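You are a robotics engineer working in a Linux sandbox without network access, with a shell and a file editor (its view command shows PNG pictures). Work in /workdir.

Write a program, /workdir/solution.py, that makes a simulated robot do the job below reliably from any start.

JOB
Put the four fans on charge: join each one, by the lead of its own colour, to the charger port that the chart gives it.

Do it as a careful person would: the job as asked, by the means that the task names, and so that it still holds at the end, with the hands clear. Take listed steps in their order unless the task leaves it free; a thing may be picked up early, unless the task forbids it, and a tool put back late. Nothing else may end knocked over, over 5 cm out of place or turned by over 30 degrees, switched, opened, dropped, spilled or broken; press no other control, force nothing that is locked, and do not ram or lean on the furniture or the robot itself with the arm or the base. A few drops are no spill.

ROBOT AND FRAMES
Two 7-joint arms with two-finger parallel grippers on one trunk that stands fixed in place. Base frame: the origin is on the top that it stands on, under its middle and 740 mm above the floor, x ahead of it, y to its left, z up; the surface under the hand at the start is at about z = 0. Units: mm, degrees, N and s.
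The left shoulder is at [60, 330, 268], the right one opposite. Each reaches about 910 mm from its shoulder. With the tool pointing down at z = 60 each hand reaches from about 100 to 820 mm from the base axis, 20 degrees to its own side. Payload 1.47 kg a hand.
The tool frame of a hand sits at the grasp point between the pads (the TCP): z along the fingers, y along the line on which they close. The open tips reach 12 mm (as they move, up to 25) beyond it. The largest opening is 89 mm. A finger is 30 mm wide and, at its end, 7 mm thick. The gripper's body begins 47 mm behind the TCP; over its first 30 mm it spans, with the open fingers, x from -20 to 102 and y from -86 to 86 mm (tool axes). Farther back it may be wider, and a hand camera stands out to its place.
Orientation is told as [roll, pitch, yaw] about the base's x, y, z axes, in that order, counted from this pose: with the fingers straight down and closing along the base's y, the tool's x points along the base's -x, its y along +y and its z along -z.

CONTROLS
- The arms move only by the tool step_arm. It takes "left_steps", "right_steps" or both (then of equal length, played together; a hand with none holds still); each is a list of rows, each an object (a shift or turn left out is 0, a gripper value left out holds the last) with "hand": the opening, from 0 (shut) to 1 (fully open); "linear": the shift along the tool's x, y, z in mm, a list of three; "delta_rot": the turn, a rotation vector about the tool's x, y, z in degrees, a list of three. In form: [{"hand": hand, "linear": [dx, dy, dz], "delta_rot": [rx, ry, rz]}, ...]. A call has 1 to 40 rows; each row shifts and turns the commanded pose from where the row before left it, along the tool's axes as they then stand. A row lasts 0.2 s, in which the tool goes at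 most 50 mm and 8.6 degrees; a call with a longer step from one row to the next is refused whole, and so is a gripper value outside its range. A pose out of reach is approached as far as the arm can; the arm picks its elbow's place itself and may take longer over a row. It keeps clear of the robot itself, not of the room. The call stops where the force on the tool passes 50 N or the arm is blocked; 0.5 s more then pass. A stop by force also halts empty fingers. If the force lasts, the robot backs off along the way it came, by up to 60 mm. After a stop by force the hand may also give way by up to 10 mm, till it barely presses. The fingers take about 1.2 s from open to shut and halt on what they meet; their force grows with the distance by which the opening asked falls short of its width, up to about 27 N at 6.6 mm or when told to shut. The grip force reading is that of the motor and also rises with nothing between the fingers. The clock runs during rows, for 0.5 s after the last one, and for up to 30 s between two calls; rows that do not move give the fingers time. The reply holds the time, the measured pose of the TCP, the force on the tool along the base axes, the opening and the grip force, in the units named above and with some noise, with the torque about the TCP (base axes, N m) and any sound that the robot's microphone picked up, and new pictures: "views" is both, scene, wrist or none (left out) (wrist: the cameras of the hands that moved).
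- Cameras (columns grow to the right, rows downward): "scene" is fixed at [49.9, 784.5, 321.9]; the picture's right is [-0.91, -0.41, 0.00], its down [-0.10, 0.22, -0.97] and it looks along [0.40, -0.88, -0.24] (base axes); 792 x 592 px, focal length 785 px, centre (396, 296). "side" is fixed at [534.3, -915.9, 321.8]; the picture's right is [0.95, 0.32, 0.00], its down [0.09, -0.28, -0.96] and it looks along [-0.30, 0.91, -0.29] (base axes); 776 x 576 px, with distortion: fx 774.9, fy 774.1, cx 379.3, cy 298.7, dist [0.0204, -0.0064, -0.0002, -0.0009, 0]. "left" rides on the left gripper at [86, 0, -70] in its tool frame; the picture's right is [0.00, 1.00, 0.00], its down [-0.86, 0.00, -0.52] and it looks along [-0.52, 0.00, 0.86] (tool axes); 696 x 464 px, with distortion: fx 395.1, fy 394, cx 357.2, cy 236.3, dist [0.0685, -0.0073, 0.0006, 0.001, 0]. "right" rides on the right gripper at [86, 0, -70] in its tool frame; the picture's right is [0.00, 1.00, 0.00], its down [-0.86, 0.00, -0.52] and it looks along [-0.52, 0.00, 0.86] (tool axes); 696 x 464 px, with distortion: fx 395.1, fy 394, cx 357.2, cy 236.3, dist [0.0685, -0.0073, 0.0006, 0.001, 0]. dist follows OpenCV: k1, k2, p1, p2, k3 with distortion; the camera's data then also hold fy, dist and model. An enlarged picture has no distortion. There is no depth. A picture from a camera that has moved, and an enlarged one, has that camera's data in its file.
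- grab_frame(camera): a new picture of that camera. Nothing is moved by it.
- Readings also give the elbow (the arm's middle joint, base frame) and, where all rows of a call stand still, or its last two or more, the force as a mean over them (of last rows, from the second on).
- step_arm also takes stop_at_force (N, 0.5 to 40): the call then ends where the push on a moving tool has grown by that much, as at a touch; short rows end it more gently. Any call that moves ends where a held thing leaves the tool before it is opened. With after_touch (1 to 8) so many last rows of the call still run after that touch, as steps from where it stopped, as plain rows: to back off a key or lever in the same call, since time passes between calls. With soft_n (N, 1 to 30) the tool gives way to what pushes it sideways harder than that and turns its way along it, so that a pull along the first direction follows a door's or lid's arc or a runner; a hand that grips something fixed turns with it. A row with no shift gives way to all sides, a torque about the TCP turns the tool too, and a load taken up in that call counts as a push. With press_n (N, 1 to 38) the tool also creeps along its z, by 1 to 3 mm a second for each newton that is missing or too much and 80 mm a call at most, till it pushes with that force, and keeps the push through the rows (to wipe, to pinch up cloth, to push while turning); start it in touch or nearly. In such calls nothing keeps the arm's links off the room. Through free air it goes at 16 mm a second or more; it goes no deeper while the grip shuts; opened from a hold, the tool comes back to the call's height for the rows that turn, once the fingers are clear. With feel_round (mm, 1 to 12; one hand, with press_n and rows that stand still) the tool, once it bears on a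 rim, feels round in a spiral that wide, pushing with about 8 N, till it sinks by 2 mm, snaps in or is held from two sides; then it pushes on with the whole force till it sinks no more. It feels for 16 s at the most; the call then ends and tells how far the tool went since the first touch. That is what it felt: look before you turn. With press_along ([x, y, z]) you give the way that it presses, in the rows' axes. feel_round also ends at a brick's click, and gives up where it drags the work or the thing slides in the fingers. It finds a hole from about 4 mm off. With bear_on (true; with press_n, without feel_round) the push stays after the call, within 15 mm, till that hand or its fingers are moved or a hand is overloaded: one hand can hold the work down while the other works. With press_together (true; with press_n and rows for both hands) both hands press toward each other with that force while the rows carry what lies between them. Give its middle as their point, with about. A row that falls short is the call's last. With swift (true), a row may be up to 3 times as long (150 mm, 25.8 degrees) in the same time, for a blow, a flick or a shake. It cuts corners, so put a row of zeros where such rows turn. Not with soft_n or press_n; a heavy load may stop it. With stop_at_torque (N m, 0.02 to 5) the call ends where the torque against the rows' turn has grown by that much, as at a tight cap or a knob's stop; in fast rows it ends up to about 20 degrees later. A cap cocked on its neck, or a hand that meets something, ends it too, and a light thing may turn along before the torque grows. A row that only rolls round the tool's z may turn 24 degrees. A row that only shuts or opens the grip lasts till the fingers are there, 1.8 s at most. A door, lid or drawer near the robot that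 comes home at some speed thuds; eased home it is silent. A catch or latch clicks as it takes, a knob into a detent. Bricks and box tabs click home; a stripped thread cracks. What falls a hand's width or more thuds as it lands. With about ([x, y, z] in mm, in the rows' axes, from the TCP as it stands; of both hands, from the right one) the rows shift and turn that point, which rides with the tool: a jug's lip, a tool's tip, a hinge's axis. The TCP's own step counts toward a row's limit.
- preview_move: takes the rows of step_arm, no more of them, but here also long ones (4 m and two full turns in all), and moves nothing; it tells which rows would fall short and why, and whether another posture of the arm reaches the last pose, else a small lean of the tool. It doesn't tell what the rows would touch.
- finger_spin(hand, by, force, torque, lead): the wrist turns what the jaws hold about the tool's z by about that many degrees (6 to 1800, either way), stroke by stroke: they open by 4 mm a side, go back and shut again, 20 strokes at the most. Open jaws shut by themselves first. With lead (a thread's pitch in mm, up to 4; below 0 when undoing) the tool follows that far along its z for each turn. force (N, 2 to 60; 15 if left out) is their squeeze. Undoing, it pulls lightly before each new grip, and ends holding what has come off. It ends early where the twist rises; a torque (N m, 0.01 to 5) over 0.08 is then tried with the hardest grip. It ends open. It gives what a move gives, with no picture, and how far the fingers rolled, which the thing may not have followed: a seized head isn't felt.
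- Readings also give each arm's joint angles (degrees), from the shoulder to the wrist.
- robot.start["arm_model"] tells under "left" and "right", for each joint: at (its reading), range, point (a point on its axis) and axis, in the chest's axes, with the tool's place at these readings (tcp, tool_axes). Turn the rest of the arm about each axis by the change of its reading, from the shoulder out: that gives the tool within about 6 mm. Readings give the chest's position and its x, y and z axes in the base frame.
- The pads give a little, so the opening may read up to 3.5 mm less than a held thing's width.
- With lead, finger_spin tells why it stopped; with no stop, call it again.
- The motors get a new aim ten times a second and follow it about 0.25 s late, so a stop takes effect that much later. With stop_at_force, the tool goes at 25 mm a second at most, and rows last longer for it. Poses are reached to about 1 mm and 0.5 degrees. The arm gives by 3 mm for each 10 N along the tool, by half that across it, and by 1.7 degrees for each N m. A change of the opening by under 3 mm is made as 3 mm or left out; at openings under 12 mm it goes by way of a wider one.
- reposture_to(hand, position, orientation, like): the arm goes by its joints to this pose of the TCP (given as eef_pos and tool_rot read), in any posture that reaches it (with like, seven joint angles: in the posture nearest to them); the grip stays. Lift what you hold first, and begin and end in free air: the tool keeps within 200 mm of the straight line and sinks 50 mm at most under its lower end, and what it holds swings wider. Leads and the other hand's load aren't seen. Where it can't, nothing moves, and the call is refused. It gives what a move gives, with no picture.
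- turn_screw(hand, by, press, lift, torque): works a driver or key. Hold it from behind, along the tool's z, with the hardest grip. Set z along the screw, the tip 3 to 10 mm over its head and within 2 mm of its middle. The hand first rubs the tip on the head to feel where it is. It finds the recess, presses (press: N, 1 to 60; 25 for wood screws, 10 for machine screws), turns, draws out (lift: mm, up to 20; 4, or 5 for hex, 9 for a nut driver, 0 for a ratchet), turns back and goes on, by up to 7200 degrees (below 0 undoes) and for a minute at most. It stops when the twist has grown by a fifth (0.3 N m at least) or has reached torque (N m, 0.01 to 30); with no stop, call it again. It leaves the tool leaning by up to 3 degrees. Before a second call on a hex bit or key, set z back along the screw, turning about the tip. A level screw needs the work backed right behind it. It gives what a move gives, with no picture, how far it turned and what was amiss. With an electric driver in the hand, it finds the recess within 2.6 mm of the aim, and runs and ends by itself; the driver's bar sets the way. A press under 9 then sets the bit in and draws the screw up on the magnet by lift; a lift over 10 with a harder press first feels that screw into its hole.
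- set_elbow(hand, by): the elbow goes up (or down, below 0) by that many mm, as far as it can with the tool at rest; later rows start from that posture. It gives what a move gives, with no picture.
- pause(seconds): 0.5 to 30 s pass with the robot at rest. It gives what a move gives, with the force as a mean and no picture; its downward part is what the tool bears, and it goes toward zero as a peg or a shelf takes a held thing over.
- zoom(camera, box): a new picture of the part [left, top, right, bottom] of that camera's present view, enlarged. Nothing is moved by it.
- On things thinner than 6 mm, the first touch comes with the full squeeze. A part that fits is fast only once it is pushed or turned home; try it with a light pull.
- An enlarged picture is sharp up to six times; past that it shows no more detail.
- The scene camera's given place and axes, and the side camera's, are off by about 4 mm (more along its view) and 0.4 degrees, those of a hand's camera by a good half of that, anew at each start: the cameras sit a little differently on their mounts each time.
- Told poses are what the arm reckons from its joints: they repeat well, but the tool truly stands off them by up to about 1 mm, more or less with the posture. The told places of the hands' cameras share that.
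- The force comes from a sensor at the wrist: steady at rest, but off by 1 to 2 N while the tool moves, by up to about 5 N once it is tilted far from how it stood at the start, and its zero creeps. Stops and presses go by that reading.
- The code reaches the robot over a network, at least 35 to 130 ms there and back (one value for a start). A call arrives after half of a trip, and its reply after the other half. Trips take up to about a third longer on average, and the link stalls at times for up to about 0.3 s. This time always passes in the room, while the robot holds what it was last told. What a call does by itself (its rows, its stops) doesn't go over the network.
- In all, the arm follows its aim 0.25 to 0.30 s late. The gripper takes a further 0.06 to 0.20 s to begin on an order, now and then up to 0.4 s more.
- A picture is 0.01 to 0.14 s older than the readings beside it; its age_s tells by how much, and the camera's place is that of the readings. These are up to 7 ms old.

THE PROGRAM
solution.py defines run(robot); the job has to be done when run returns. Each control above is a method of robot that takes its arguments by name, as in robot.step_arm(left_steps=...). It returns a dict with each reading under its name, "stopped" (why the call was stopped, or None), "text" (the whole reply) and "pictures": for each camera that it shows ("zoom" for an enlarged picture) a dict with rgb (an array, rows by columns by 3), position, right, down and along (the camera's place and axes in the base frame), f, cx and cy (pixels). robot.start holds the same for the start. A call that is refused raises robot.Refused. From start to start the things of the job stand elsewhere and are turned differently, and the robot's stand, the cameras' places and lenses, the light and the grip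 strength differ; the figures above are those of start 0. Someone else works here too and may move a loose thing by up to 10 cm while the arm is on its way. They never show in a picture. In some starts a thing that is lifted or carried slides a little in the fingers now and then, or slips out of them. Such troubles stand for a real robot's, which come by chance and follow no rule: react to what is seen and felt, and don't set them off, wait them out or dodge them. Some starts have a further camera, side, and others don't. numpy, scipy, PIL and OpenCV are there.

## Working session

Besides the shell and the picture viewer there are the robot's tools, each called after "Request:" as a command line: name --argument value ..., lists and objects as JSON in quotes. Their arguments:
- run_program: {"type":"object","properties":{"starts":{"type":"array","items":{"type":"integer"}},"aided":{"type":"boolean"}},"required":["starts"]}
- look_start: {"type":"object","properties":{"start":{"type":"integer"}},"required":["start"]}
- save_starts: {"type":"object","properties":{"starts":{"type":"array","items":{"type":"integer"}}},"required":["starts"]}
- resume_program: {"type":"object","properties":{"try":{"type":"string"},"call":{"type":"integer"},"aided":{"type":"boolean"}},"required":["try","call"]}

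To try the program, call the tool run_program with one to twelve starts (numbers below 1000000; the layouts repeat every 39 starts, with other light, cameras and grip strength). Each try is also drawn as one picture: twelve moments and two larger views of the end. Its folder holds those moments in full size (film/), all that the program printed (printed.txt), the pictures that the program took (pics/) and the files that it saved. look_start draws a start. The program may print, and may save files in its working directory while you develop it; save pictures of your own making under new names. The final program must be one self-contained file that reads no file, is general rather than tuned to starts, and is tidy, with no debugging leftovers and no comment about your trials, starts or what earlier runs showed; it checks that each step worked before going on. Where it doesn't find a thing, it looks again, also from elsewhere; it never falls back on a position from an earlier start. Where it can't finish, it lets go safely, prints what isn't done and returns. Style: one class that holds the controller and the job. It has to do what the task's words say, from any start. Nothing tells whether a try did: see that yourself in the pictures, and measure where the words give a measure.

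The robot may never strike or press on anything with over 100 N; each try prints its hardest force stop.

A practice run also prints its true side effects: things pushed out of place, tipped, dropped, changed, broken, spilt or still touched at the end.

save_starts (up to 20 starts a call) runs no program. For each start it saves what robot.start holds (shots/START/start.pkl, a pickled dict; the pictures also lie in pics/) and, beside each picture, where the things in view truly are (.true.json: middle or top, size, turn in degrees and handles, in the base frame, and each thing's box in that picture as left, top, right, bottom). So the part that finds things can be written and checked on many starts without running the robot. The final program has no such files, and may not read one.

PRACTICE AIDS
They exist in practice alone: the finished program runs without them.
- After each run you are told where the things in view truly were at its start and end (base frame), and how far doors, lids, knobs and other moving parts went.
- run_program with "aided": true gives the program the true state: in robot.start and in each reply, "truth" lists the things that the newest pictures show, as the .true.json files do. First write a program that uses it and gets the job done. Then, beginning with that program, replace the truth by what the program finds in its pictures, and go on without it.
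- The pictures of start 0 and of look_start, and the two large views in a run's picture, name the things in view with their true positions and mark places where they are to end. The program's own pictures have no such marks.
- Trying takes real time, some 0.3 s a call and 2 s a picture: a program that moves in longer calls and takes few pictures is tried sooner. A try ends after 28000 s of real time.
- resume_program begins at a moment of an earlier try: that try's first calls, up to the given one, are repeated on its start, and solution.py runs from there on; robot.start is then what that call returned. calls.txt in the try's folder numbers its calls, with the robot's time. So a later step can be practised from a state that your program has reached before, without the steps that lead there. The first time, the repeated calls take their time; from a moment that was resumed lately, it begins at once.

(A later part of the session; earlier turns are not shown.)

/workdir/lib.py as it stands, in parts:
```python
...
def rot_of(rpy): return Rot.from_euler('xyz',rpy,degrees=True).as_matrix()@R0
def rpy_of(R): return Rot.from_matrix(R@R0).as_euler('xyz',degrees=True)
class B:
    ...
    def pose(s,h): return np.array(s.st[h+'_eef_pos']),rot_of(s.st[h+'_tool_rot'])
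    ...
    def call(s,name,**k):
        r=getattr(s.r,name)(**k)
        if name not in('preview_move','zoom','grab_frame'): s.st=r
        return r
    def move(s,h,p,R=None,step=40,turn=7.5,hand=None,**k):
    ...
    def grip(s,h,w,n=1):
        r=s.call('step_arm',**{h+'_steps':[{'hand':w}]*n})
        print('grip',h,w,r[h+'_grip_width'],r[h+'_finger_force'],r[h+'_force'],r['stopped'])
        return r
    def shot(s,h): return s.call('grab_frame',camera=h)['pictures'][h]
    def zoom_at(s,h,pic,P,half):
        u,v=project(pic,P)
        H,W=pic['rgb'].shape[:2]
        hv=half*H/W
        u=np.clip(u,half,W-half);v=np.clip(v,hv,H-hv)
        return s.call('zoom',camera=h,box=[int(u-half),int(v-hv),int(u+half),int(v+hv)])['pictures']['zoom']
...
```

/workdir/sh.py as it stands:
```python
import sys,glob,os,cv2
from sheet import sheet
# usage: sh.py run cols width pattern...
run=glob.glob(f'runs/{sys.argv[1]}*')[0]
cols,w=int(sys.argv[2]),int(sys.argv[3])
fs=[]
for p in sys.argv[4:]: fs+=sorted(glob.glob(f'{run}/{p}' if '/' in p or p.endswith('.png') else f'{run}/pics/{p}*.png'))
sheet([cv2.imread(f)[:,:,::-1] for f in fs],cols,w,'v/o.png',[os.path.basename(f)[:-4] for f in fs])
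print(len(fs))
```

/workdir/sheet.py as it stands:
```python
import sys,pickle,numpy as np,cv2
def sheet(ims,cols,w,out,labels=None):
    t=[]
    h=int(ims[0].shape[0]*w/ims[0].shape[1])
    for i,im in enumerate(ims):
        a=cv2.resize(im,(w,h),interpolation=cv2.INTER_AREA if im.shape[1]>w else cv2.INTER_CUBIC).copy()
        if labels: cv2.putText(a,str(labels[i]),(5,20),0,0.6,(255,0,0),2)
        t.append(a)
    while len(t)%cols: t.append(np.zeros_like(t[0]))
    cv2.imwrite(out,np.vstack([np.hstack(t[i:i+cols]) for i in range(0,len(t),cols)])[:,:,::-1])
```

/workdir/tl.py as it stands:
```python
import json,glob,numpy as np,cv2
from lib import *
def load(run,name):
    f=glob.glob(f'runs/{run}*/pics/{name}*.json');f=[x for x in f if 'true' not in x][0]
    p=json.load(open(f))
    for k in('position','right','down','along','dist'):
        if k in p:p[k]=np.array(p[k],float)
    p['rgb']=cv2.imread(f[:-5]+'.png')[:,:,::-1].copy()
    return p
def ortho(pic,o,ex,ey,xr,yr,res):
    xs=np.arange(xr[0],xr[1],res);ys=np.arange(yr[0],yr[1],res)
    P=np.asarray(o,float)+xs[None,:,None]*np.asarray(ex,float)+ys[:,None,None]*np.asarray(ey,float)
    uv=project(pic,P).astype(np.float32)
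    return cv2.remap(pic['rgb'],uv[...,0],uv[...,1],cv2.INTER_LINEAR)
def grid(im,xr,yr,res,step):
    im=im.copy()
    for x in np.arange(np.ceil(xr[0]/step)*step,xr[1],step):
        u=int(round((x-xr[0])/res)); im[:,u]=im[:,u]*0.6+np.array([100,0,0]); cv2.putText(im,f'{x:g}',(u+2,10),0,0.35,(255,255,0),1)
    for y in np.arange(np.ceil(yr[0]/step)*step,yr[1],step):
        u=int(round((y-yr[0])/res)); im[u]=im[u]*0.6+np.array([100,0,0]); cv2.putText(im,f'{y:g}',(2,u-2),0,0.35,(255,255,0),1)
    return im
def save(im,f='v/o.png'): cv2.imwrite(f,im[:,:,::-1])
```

View /workdir/v/o.png

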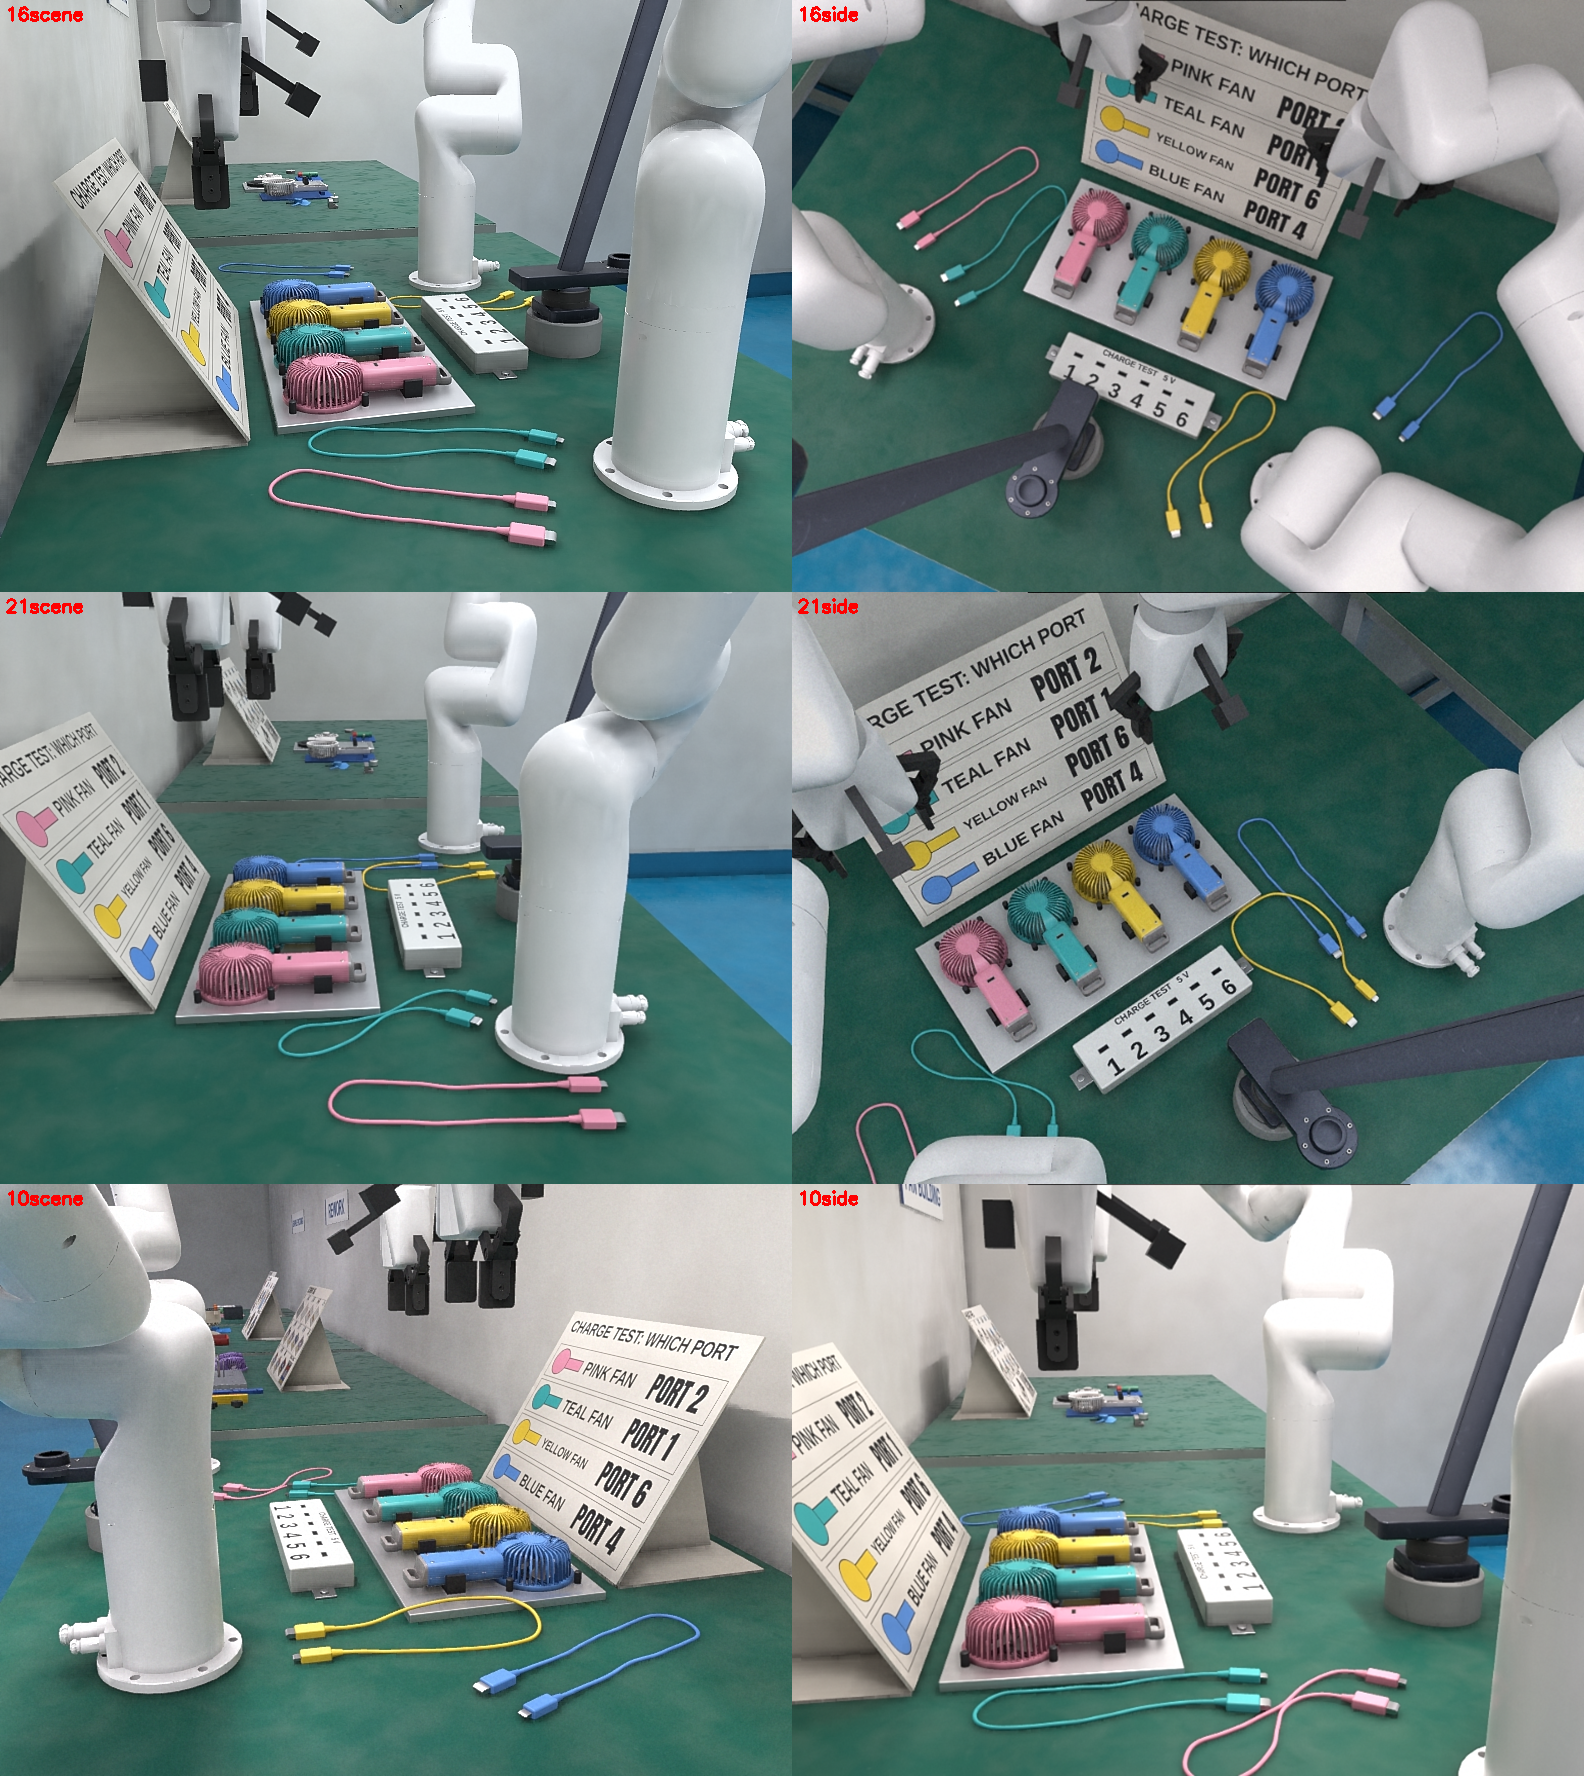

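```bash
cd /workdir; cat > kin.py <<'E'
import numpy as np
from scipy.spatial.transform import Rotation as Rot
class Arm:
    def __init__(s,model,chest=(0,0,268.)):
        s.q0=np.radians(model['at']); s.lo,s.hi=np.radians(model['range']).T
        s.pt=np.array(model['point'])+chest
        ax=np.array(model['axis']); s.ax=ax/np.linalg.norm(ax,axis=1)[:,None]
        s.tcp=np.array(model['tcp'])+chest
        u,_,v=np.linalg.svd(np.array(model['tool_axes']).T); s.R=u@v
        s.K=np.array([np.cross(np.eye(3),a) for a in s.ax]); s.K2=s.K@s.K
    def fk(s,q):
        """q (...,7) -> tcp, R, joint points, axes"""
        d=q-s.q0
        R=np.broadcast_to(np.eye(3),q.shape[:-1]+(3,3)); t=np.zeros(q.shape[:-1]+(3,))
        P=[];A=[]
        for i in range(7):
            p=R@s.pt[i]+t; P.append(p); A.append(R@s.ax[i])
            R=R@(np.eye(3)+np.sin(d[...,i])[...,None,None]*s.K[i]+(1-np.cos(d[...,i]))[...,None,None]*s.K2[i])
            t=p-R@s.pt[i]
        return R@s.tcp+t,R@s.R,np.stack(P,-2),np.stack(A,-2)
    def ik(s,p,R,q,it=60):
        q=q.copy()
        for k in range(it):
            t,Q,P,A=s.fk(q)
            e=np.concatenate([(p-t)/300,Rot.from_matrix(R@np.swapaxes(Q,-1,-2)).as_rotvec()],-1)
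            J=np.concatenate([np.cross(A,t[:,None]-P)/300,A],-1).swapaxes(1,2)
            dq=(J.swapaxes(1,2)@np.linalg.solve(J@J.swapaxes(1,2)+1e-3*np.eye(6),e[...,None]))[...,0]
            dq*=np.minimum(1,0.4/(np.abs(dq).max(1,keepdims=True)+1e-9))
            q=np.clip(q+dq,s.lo,s.hi)
        return q,np.linalg.norm(e,axis=1)
E
python3 -c "
from kin import *;from lib import *
import pickle
s=pickle.load(open('shots/0/start.pkl','rb'))
A=Arm(s['arm_model']['right'])
for q in ([100.3, 5.2, -62.1, 126.2, 17.5, 68.7, -151.3],[160.3, -68.4, -83.8, 137.6, -88.3, 87.5, -60.9],[60.9, -95.0, -83.6, 156.4, -86.0, 96.8, -162.0],[0]*7):
    t,R,P,a=A.fk(np.radians(q)); print(t.round(1),rpy_of(R).round(1),P[3].round(1))
print(P.round(1),a.round(2))
A=Arm(s['arm_model']['left']);t,R,P,a=A.fk(np.zeros(7));print(t,R.round(2),P.round(1),a.round(2))
A=Arm(s['arm_model']['right'])
rng=np.random.default_rng(0)
for p,rpy in (([359,-453,30],[0,50,19]),([200,-450,30],[0,50,0]),([200,-450,30],[0,50,-30]),([200,-450,30],[0,50,30]),([420,-209,75],[0,-40,0]),([255,-67,60],[0,-40,0]),([300,-67,60],[0,-40,180])):
    q,e=A.ik(np.array(p,float),rot_of(rpy),rng.uniform(A.lo,A.hi,(600,7)))
    q=q[e<1e-3];P=A.fk(q)[2]
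    ok=(q[:,5]>0.2)&(P[:,3,2]>200)&(np.abs(q[:,2])<1.9)&(q[:,3]>0.5)
    q=q[ok];P=P[ok];o=np.argsort(P[:,3,1])
    print(p,rpy,len(q))
    for i in o[np.linspace(0,len(o)-1,6).astype(int)]: print('   ',np.degrees(q[i]).round(),P[i,3].round(),P[i,4].round())
"
cat > m1.py <<'E'
from tl import *
from scipy.optimize import least_squares
def quad(p):
    g=p['rgb'].astype(float).max(2); g=cv2.GaussianBlur(g,(0,0),1)
    best=None
    for th in (60,80,100,130,150):
        n,l,st,c=cv2.connectedComponentsWithStats((g<th).astype(np.uint8))
        for i in range(1,n):
            x,y,w,h,a=st[i]
            if w>90 and w>1.8*h and a>0.65*w*h and y<220 and h>25 and y>0:
                m=(l==i); inn=np.median(g[m]); ring=cv2.dilate(m.astype(np.uint8),np.ones((9,9)))>cv2.dilate(m.astype(np.uint8),np.ones((7,7)))
                t=(inn+np.median(g[ring]))/2
                G=cv2.resize(g,None,fx=4,fy=4,interpolation=cv2.INTER_CUBIC)
                n2,l2=cv2.connectedComponents((G<t).astype(np.uint8))
                cs,_=cv2.findContours((l2==l2[int(c[i][1]*4),int(c[i][0]*4)]).astype(np.uint8),0,1)
                return (cs[0][:,0]+0.5)/4-0.5
for names in (['017','019','022'],['024','026','029']):
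    ps=[load('004',n) for n in names]; qs=[quad(p) for p in ps]
    def on(p,q,z):
        d=p['along']+((q[:,0]-p['cx'])/p['f'])[:,None]*p['right']+((q[:,1]-p['cy'])/p['f'])[:,None]*p['down']
        return p['position']+d*((z-p['position'][2])/d[:,2])[:,None]
    for z in ((26,28,30) if names[0]=='017' else (42,44,46)):
        for p,q in zip(ps,qs):
            r=cv2.minAreaRect(on(p,q,z)[:,:2].astype(np.float32)); print(z,np.round(r[0],2),np.round(r[1],2),round(r[2],1))
E
python3 m1.py
```

```text
[330.8 -50.5 149.8] [-0.4 19.9 -0. ] [  96.5 -271.5  557.6]
[290.4  31.2  91.5] [  0.  -19.7   0.2] [ 332.2 -372.   381.1]
[ 341.4 -419.7   49.7] [ 0.2 -0.3 19.3] [ -36.6 -610.9  248.3]
[ -40.9 -330.1 1150.4] [180.  -0.   0.] [ 112.5 -330.   561.1]
[[  60.  -330.   268. ]
 [  60.  -330.   268. ]
 [  60.  -330.   561. ]
 [ 112.5 -330.   561.1]
 [  35.1 -330.   903.6]
 [  35.1 -330.   903.6]
 [ -40.9 -330.1 1000.6]] [[ 0.  0.  1.]
 [-0.  1.  0.]
 [-0. -0.  1.]
 [-0.  1. -0.]
 [-0.  0.  1.]
 [-0.  1. -0.]
 [-0.  0.  1.]]
[ -40.91566263  329.87677099 1150.35142245] [[-1.  0. -0.]
 [-0. -1.  0.]
 [-0.  0.  1.]] [[  60.   330.   268. ]
 [  60.   330.   268. ]
 [  60.   330.   561.1]
 [ 112.5  330.1  561.1]
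 [  35.   330.   903.6]
 [  35.   330.   903.6]
 [ -41.   329.9 1000.6]] [[ 0.  0. -1.]
 [-0.  1.  0.]
 [ 0.  0. -1.]
 [-0.  1. -0.]
 [ 0. -0. -1.]
 [-0.  1. -0.]
 [ 0. -0. -1.]]
[359, -453, 30] [0, 50, 19] 67
    [ 107.  -88.  -95.  113.  -70.  131. -153.] [ 195. -595.  272.] [ 508. -439.  240.]
    [ -68.   64.   70.  115.  -57.  110. -162.] [ 207. -562.  382.] [ 501. -428.  244.]
    [-26.  31.  19. 119. -28.  82. 173.] [ 240. -399.  495.] [ 489. -398.  246.]
    [ 39.  42. -49. 121.   5.  75. 143.] [ 258. -222.  463.] [ 486. -361.  235.]
    [ 60.  77. -75. 118.  38.  89. 114.] [ 250. -107.  321.] [ 496. -333.  213.]
    [ 63.  95. -83. 116.  49. 100. 104.] [240. -95. 238.] [ 502. -326.  203.]
[200, -450, 30] [0, 50, 0] 80
    [-106.   88.   83.  140.  -63.  125. -138.] [  27. -626.  272.] [ 353. -501.  232.]
    [-103.   65.   78.  142.  -56.  106. -148.] [  48. -605.  382.] [ 348. -490.  238.]
    [ -83.   25.   59.  146.  -35.   78. -171.] [ 123. -473.  521.] [ 341. -462.  246.]
    [ 20.  16. -39. 149.  -8.  66. 164.] [ 184. -321.  539.] [ 342. -429.  244.]
    [ 60.  52. -72. 147.  28.  74. 129.] [ 222. -147.  438.] [ 358. -391.  226.]
    [-109.  -95.  101.  143.   53.  101.  103.] [205. -72. 234.] [ 378. -376.  202.]
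[200, -450, 30] [0, 50, -30] 63
    [  61.  -85.  -99.  137.  -55.  113. -127.] [ -37. -611.  287.] [ 308. -582.  224.]
    [  62.  -77. -101.  138.  -52.  107. -131.] [ -29. -608.  325.] [ 307. -578.  227.]
    [-100.   32.   61.  142.  -27.   79. -159.] [  75. -514.  502.] [ 311. -545.  243.]
    [ 16.  23. -49. 144.  11.  72. 163.] [ 212. -329.  524.] [ 334. -502.  244.]
    [ 46.  66. -76. 140.  43.  93. 130.] [ 287. -170.  374.] [ 366. -478.  226.]
    [-130.  -91.   99.  137.   53.  110.  116.] [ 287. -138.  257.] [ 379. -475.  214.]
[200, -450, 30] [0, 50, 30] 88
    [ -98.   90.   84.  149.  -73.  133. -150.] [  72. -627.  263.] [ 346. -409.  239.]
    [  86.  -56. -100.  152.  -63.  103. -162.] [  95. -580.  426.] [ 335. -399.  244.]
    [-51.   9.  41. 156. -37.  67. 173.] [ 142. -375.  551.] [ 317. -372.  246.]
    [ 61.  17. -65. 158. -16.  57. 156.] [ 152. -261.  543.] [ 309. -350.  242.]
    [-94. -61. 106. 157.  34.  65. 113.] [128. -72. 399.] [ 312. -304.  211.]
    [-86. -90. 106. 154.  54.  85.  95.] [ 92. -34. 256.] [ 322. -292.  194.]
[420, -209, 75] [0, -40, 0] 76
    [ -84.   91.   87.  168. -133.   86.  -95.] [ 141. -616.  259.] [ 256. -285.  259.]
    [ -86.  101.   84.  169. -138.   93. -101.] [ 134. -612.  206.] [ 250. -283.  254.]
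    [ -88.   32.  101.  162. -120.   39.  -64.] [ 117. -472.  523.] [ 287. -277.  286.]
    [  22.   -5.   -5.  156. -130.   15.  -36.] [  85. -325.  565.] [ 308. -254.  303.]
    [-48. -57.  99. 159. 124.  23. 126.] [ -69. -109.  421.] [ 227. -147.  235.]
    [-43. -77. 100. 162. 120.  40. 141.] [-114.  -96.  326.] [ 216. -161.  226.]
[255, -67, 60] [0, -40, 0] 72
    [ 156.  -85.  -86.  164. -112.  116.  -46.] [ 347. -402.  299.] [ 137. -122.  283.]
    [ 154.  -64.  -84.  163. -103.   97.  -41.] [ 317. -397.  403.] [ 140. -117.  286.]
    [134. -16. -64. 162. -86.  51. -38.] [ 135. -340.  556.] [ 142. -113.  288.]
    [ 80.  -7. -11. 162. -80.  39. -39.] [  72. -318.  565.] [ 141. -115.  287.]
    [ 29. -10.  40. 163. -76.  32. -41.] [  36. -305.  564.] [ 140. -117.  286.]
    [  -3.  -53.  103.  166.   54.   15. -131.] [-178. -266.  435.] [  58. -124.  217.]
[300, -67, 60] [0, -40, 180] 115
    [142. -90. -92. 119. -51.  94.  82.] [ 323. -469.  269.] [ 451. -142.  256.]
    [-29.  47.  68. 123. -17.  71.  54.] [ 283. -397.  454.] [ 425. -129.  278.]
    [ -7.  27.  43. 124.   6.  68.  35.] [ 231. -315.  511.] [ 411. -110.  289.]
    [ 53.  22. -20. 123.  28.  75.  16.] [ 167. -217.  522.] [403. -87. 296.]
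    [ 99.  56. -75. 118.  58. 103.  -8.] [ 73. -75. 420.] [401. -56. 297.]
    [101.  91. -94. 116.  76. 133. -20.] [ 54. -32. 268.] [404. -42. 295.]
26 [271.85 -33.48] [13.3   5.67] 89.7
26 [273.96 -33.36] [13.28  5.63] 89.7
26 [275.98 -33.79] [13.38  5.68] 89.6
28 [272.04 -33.67] [13.15  5.61] 89.7
28 [273.06 -33.6 ] [13.08  5.55] 89.7
28 [274.21 -32.54] [13.12  5.57] 89.6
30 [272.24 -33.86] [13.01  5.55] 89.7
30 [272.17 -33.84] [12.88  5.47] 89.7
30 [272.43 -31.28] [12.85  5.46] 89.6
42 [ 431.71 -104.36] [9.26 3.4 ] 89.7
42 [ 431.91 -104.53] [9.17 3.32] 89.7
42 [ 431.52 -104.33] [9.25 3.39] 89.7
44 [ 431.81 -104.36] [9.15 3.36] 89.7
44 [ 430.75 -104.49] [9.01 3.26] 89.7
44 [ 429.48 -104.31] [9.08 3.33] 89.7
46 [ 431.92 -104.37] [9.04 3.32] 89.7
46 [ 429.58 -104.45] [8.86 3.21] 89.7
46 [ 427.44 -104.28] [8.9  3.26] 89.7
```

```bash
cd /workdir; python3 -c "
from tl import *
a=np.radians(19);d=np.array([-np.cos(a),-np.sin(a),0]);w=np.array([-np.sin(a),np.cos(a),0])
ims=[]
for n,c in (('032',[342,-408]),('033',[359,-453]),('036',[342,-408]),('037',[359,-453])):
    p=load('004',n);xr,yr=(-15,15),(-32,28)
    ims.append(grid(ortho(p,c+[7],w,-d,xr,yr,0.06),xr,yr,0.06,2))
save(np.hstack(ims))
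p=load('004','043');ims=[]
for c,hw in (([342,-408],6),([359,-453],4.2)):
    xr,yr=(-30,35),(-14,4)
    ims.append(grid(ortho(p,np.array(c+[0])-w*hw,-d,[0,0,-1],xr,yr,0.05),xr,yr,0.05,2))
save(np.vstack(ims),'v/g.png')
"
```

```text
(no output)
```

View /workdir/v/o.png

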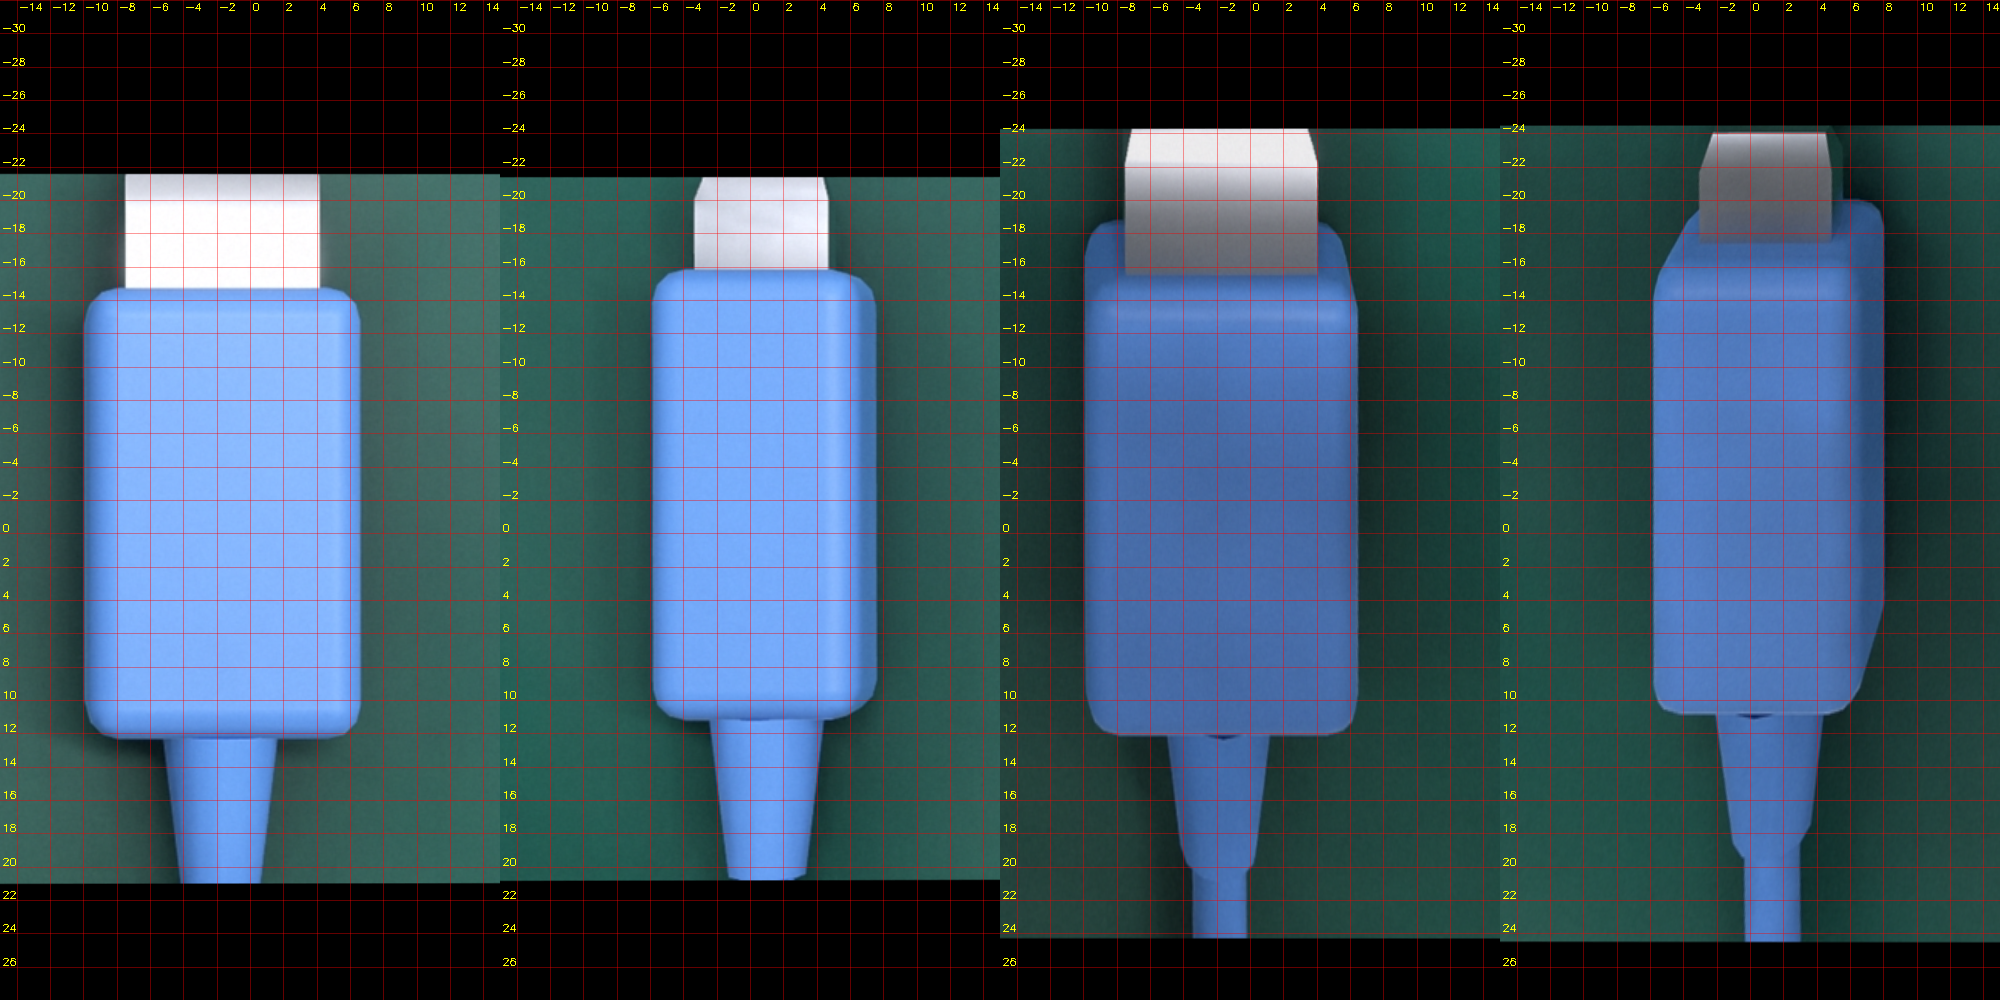

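View /workdir/v/g.png

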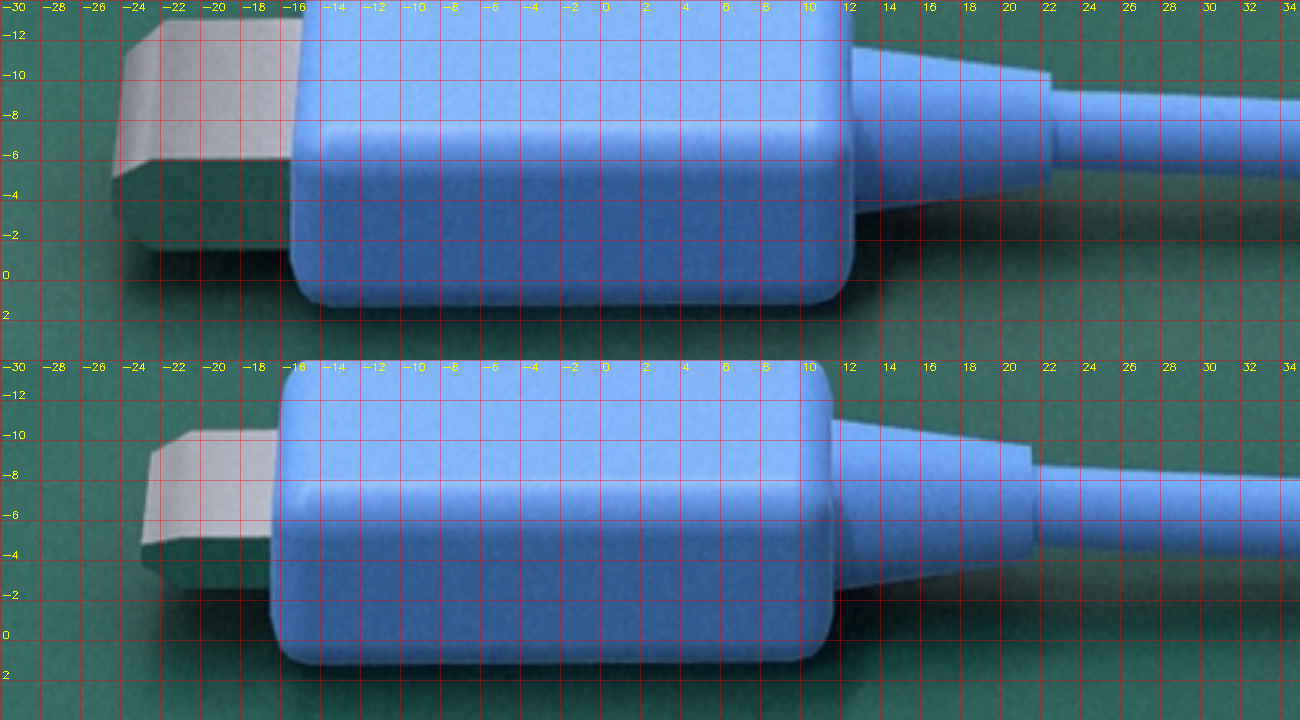

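```bash
cd /workdir; cat >> lib.py <<'E'
def grasp_pose(F,d,n,a,s=20.5,clear=1.0):
    a=np.radians(a);d=np.array(d,float);n=np.array(n,float)
    z=np.cos(a)*d-np.sin(a)*n;x=np.sin(a)*d+np.cos(a)*n
    R=np.stack([x,np.cross(z,x),z],1)
    return np.array(F)-d*s-n*(4.5-clear)+15*x-25*z,R
E
cat lib.py > solution.py; cat >> solution.py <<'E'
def show(r,h): print('  ',r['time'],r[h+'_eef_pos'],r[h+'_tool_rot'],r[h+'_force'],r[h+'_grip_width'],r['stopped'],[l for l in r['text'].split('\n') if not l.startswith(('left','right','chest','time'))])
def run(robot):
    b=B(robot);h='right'
    b.move('left',[350,400,280])
    a=np.radians(19);d=np.array([-np.cos(a),-np.sin(a),0])
    F=np.array([359,-453,4.5])+15.75*d
    p,R=grasp_pose(F,d,[0,0,1],40)
    b.grip(h,0.36)
    r=b.call('reposture_to',hand=h,position=(p+[0,0,100]).tolist(),orientation=rpy_of(R).tolist(),like=[107,-70,-90,113,-65,120,-155]);show(r,h);print(r['text'])
    b.move(h,p+[0,0,12],R,views='both')
    r=b.move(h,p-[0,0,8],R,step=2,stop_at_force=3);show(r,h)
    q=b.pose(h)[0]
    b.move(h,q+[0,0,1.5],R,views='both')
    b.grip(h,0)
    pic=b.shot('side');b.zoom_at('side',pic,F,80)
    b.move(h,p+[0,0,60],R,views='both')
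    pic=b.shot(h);b.zoom_at(h,pic,F+[0,0,60],90)
    b.zoom_at('side',b.shot('side'),F+[0,0,60],80)
    P=np.array([432,-209,42.])
    p2,R2=grasp_pose(P,[0,0,-1],[-1,0,0],40)
    b.move(h,(p+p2)/2+[0,0,80],rot_of([0,0,0]),step=20,turn=5,views='both')
    b.move(h,p2+[0,0,50],R2,step=20,turn=5,views='both')
    pic=b.shot(h);b.zoom_at(h,pic,P,58);b.zoom_at(h,pic,P+[0,0,52],80)
    b.zoom_at('side',b.shot('side'),P+[0,0,50],100)
    b.move(h,p2+[0,0,11],R2,step=20,turn=5,views='both')
    pic=b.shot(h);b.zoom_at(h,pic,P+[0,0,10],70)
    b.zoom_at('side',b.shot('side'),P+[0,0,20],65)
    for k in range(12):
        r=b.move(h,p2+[0,0,8-k],R2,step=1,stop_at_force=12);show(r,h)
        if r['stopped']:break
    b.zoom_at(h,b.shot(h),P+[0,0,10],70)
    b.zoom_at('side',b.shot('side'),P+[0,0,20],65)
E
```

```text
(no output)
```

Request:
run_program --starts '[0]'

```text
start 0: the program ran to its end; ended at 33 s after 42 calls; force stops 0; side effects: cr blue lead c is still touched; picture: runs/005_start0/film.png
truly, at the start (base frame, mm): pink charging lead middle [272.0, 248.0, 2.0]; large pink plug middle [161.0, 266.0, 5.0], turned -117.0 degrees; small pink plug middle [140.0, 223.0, 5.0], turned -117.0 degrees; teal charging lead middle [300.0, 158.0, 2.0]; large teal plug middle [219.0, 134.0, 5.0], turned -124.0 degrees; small teal plug middle [193.0, 94.0, 5.0], turned -124.0 degrees; yellow charging lead middle [344.0, -215.0, 18.0]; large yellow plug middle [217.0, -244.0, 5.0], turned -64.0 degrees; small yellow plug middle [239.0, -287.0, 5.0], turned -64.0 degrees; blue charging lead middle [473.0, -387.0, 2.0]; large blue plug middle [342.0, -408.0, 5.0], turned -71.0 degrees; small blue plug middle [359.0, -453.0, 5.0], turned -71.0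 degrees; blue hand fan middle [442.0, -209.0, 31.0], turned -90.0 degrees; yellow hand fan middle [442.0, -103.0, 31.0], turned -90.0 degrees; pink hand fan middle [442.0, 109.0, 31.0], turned -90.0 degrees; teal hand fan middle [442.0, 3.0, 31.0], turned -90.0 degrees
truly, at the end (base frame, mm): pink charging lead middle [272.0, 248.0, 2.0]; large pink plug middle [161.0, 266.0, 5.0], turned -117.0 degrees; small pink plug middle [140.0, 223.0, 5.0], turned -117.0 degrees; teal charging lead middle [300.0, 158.0, 2.0]; large teal plug middle [219.0, 134.0, 5.0], turned -124.0 degrees; small teal plug middle [193.0, 94.0, 5.0], turned -124.0 degrees; yellow charging lead middle [344.0, -215.0, 18.0]; large yellow plug middle [217.0, -244.0, 5.0], turned -64.0 degrees; small yellow plug middle [239.0, -287.0, 5.0], turned -64.0 degrees; blue charging lead middle [462.0, -294.0, 31.0]; large blue plug middle [343.0, -405.0, 5.0], turned -52.0 degrees; small blue plug middle [432.0, -209.0, 58.0], turned -90.0 degrees; blue hand fan middle [442.0, -209.0, 31.0], turned -90.0 degrees; yellow hand fan middle [442.0, -103.0, 31.0], turned -90.0 degrees; teal hand fan middle [442.0, 3.0, 31.0], turned -90.0 degrees; port chart middle [667.0, -26.0, 133.0], turned -90.0 degrees
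[-0.   0.1  0.4] 0.28 None [0.4, -0.1, 0.1] [95.0, -79.6, -87.5, 168.9, -126.0, 78.7, -88.5]
   21.3 [407.9, -208.9, 80.4] [-0.2, -39.8, 0.0] [0.4, -0.1, 0.1] 13.2 None []
move right [ 407.9 -209.    79. ] err [-0.   0.2  0.7] 0.19 None [0.4, -0.1, 1.2] [95.0, -79.5, -87.7, 168.9, -126.3, 78.6, -88.4]
   22.3 [407.9, -208.8, 79.7] [-0.2, -39.9, 0.1] [0.4, -0.1, 1.2] 13.2 None []
move right [ 407.9 -209.    78. ] err [-0.3  0.3  0.3] 0.41 None [-2.0, 0.5, 3.2] [94.7, -79.2, -88.4, 169.2, -127.5, 78.1, -88.0]
   23.3 [407.6, -208.7, 78.3] [0.1, -40.4, -0.1] [-2.0, 0.5, 3.2] 12.9 None []
move right [ 407.9 -209.    77. ] err [-0.1  0.1  0.8] 0.19 None [-2.2, 0.2, 5.7] [94.8, -79.1, -88.3, 169.0, -127.1, 78.1, -88.2]
   24.3 [407.8, -208.9, 77.8] [-0.1, -40.1, 0.2] [-2.2, 0.2, 5.7] 12.9 None []
move right [ 407.9 -209.    76. ] err [0.1 0.2 1.3] 0.22 None [-3.0, -0.9, 9.0] [94.6, -79.2, -88.5, 168.9, -127.0, 77.6, -88.5]
   25.3 [408.0, -208.8, 77.3] [0.2, -39.9, 0.0] [-3.0, -0.9, 9.0] 12.9 None []
move right [ 407.9 -209.    75. ] err [-0.2 -0.1  1.3] 0.51 None [-2.1, 0.3, 10.2] [94.8, -78.9, -89.0, 169.1, -128.1, 77.8, -87.4]
   26.5 [407.7, -209.1, 76.3] [0.3, -40.4, -0.4] [-2.1, 0.3, 10.2] 12.9 None []
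move right [ 407.9 -209.    74. ] err [-0.   0.   1.3] 0.32 None [-2.3, -0.4, 13.6] [95.2, -78.7, -88.9, 169.0, -127.9, 77.9, -87.4]
   27.7 [407.9, -209.0, 75.3] [-0.1, -40.3, 0.0] [-2.3, -0.4, 13.6] 12.9 None []
move right [ 407.9 -209.    73. ] err [ 0.4  0.2 -0.7] 0.1 None [-1.9, -0.1, 12.2] [95.2, -79.2, -89.9, 168.8, -128.5, 77.9, -87.9]
   28.9 [408.3, -208.8, 72.3] [0.0, -39.9, 0.0] [-1.9, -0.1, 12.2] 12.9 None ['heard: snap']
move right [ 407.9 -209.    72. ] err [0.4 0.2 0.3] 0.1 None [-1.8, -0.3, 12.2] [95.1, -79.2, -89.9, 168.8, -128.5, 77.9, -87.9]
   29.7 [408.3, -208.8, 72.3] [0.0, -39.9, 0.0] [-1.8, -0.3, 12.2] 12.9 None []
move right [ 407.9 -209.    71. ] err [0.3 0.2 1.2] 0.22 None [-0.6, 0.6, 13.6] [95.0, -79.1, -90.1, 168.9, -129.0, 77.7, -87.8]
   30.7 [408.2, -208.8, 72.2] [0.1, -40.2, -0.1] [-0.6, 0.6, 13.6] 12.9 None []
move right [ 407.9 -209.    70. ] err [0.1 0.2 2. ] 0.51 None [-1.9, -0.2, 18.0] [94.9, -78.9, -90.3, 169.1, -129.5, 77.6, -87.5]
   31.9 [408.0, -208.8, 72.0] [0.1, -40.5, 0.0] [-1.9, -0.2, 18.0] 12.9 None []
move right [ 407.9 -209.    69. ] err [0.4 0.2 3.1] 0.37 None [-3.1, -1.8, 25.2] [95.1, -78.8, -90.0, 168.8, -128.8, 77.5, -87.9]
   33.1 [408.3, -208.8, 72.1] [-0.2, -40.2, 0.4] [-3.1, -1.8, 25.2] 12.9 None []
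```

```bash
cd /workdir; head -36 runs/005_start0/printed.txt | grep -v '^left\|^chest' | cut -c1-200; ls runs/005_start0/pics/*.png | xargs -n1 basename | tr '\n' ' '
```

```text
move left [350 400 280] err [ 0.2 -0.3 -0.2] 0.14 None [0.1, 0.0, 0.2] [34.0, -45.8, -34.7, 138.7, -24.2, 82.2, -168.3]
grip right 0.36 32.1 0.1 [0.1, 0.0, 0.0] None
   5.7 [372.6, -448.4, 128.7] [0.4, 50.1, 19.2] [-0.1, 0.3, -0.3] 32.1 None []
time: 5.7
right_eef_pos: [372.6, -448.4, 128.7]
right_tool_rot: [0.4, 50.1, 19.2]
right_force: [-0.1, 0.3, -0.3]
right_wrist_torque: [-0.04, 0.02, 0.04]
right_grip_width: 32.1
right_finger_force: 0.1
right_joint angles: [109.0, -74.2, -89.7, 108.6, -55.8, 132.3, -155.2]
right_elbow: [202.0, -579.1, 348.0]
move right [ 372.5 -448.4   40.6] err [-0.3 -0.4 -0.7] 0.26 None [-0.3, 0.5, -0.2] [110.2, -80.1, -98.5, 110.4, -64.8, 125.4, -155.4]
move right [ 372.5 -448.4   20.6] err [ 0.7 -0.4  7. ] 0.33 stopped in row 9 (right hand): the force on the tool changed by as much as was asked; the commanded pose now lies on the row's line, as far 
   9.2 [373.2, -448.8, 27.6] [-0.4, 49.8, 18.7] [-0.6, 0.2, 0.6] 32.1 stopped in row 9 (right hand): the force on the tool changed by as much as was asked; the commanded pose now lies on the row's lin
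move right [ 373.2 -448.8   29.1] err [-0.1  0.   0. ] 0.3 None [-0.3, 0.2, -0.2] [110.4, -80.9, -99.6, 110.1, -65.8, 124.4, -156.0]
grip right 0 12.9 26.7 [-0.1, 0.2, 0.0] None
move right [ 372.5 -448.4   88.6] err [-0.3  0.3  0.5] 0.14 None [-0.4, 0.3, -0.1] [109.4, -76.1, -94.0, 110.1, -59.4, 128.5, -155.6]
move right [ 390.2 -328.7  130.3] err [-0.1  0.2 -0.3] 0.3 None [-0.2, 0.2, -0.2] [86.5, -84.4, -70.2, 146.0, -70.3, 96.5, -125.5]
move right [ 407.9 -209.   122. ] err [-0.1  0.6 -0.2] 0.3 None [0.1, -0.2, 0.0] [93.2, -82.0, -76.6, 168.9, -115.5, 80.8, -92.4]
move right [ 407.9 -209.    83. ] err [-0.2 -0.5 -0.5] 0.3 None [0.5, -0.4, -0.2] [94.3, -79.7, -87.3, 169.3, -126.4, 78.5, -88.7]
move right [ 407.9 -209.    80. ] err [-0.   0.1  0.4] 0.28 None [0.4, -0.1, 0.1] [95.0, -79.6, -87.5, 168.9, -126.0, 78.7, -88.5]
   21.3 [407.9, -208.9, 80.4] [-0.2, -39.8, 0.0] [0.4, -0.1, 0.1] 13.2 None []
move right [ 407.9 -209.    79. ] err [-0.   0.2  0.7] 0.19 None [0.4, -0.1, 1.2] [95.0, -79.5, -87.7, 168.9, -126.3, 78.6, -88.4]
   22.3 [407.9, -208.8, 79.7] [-0.2, -39.9, 0.1] [0.4, -0.1, 1.2] 13.2 None []
move right [ 407.9 -209.    78. ] err [-0.3  0.3  0.3] 0.41 None [-2.0, 0.5, 3.2] [94.7, -79.2, -88.4, 169.2, -127.5, 78.1, -88.0]
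000_left.png 000_right.png 000_scene.png 000_side.png 005_right.png 005_scene.png 007_right.png 007_scene.png 009_side.png 010_zoom.png 011_right.png 011_scene.png 012_right.png 013_zoom.png 014_side.png 015_zoom.png 016_right.png 016_scene.png 017_right.png 017_scene.png 018_right.png 019_zoom.png 020_zoom.png 021_side.png 022_zoom.png 023_right.png 023_scene.png 024_right.png 025_zoom.png 026_side.png 027_zoom.png 042_right.png 043_zoom.png 044_side.png 045_zoom.png 
```

```bash
cd /workdir; python3 sh.py 005 3 640 007_right 009 010 011_right 013 020 021 023_right 025 027 043 044
```

```text
12
```

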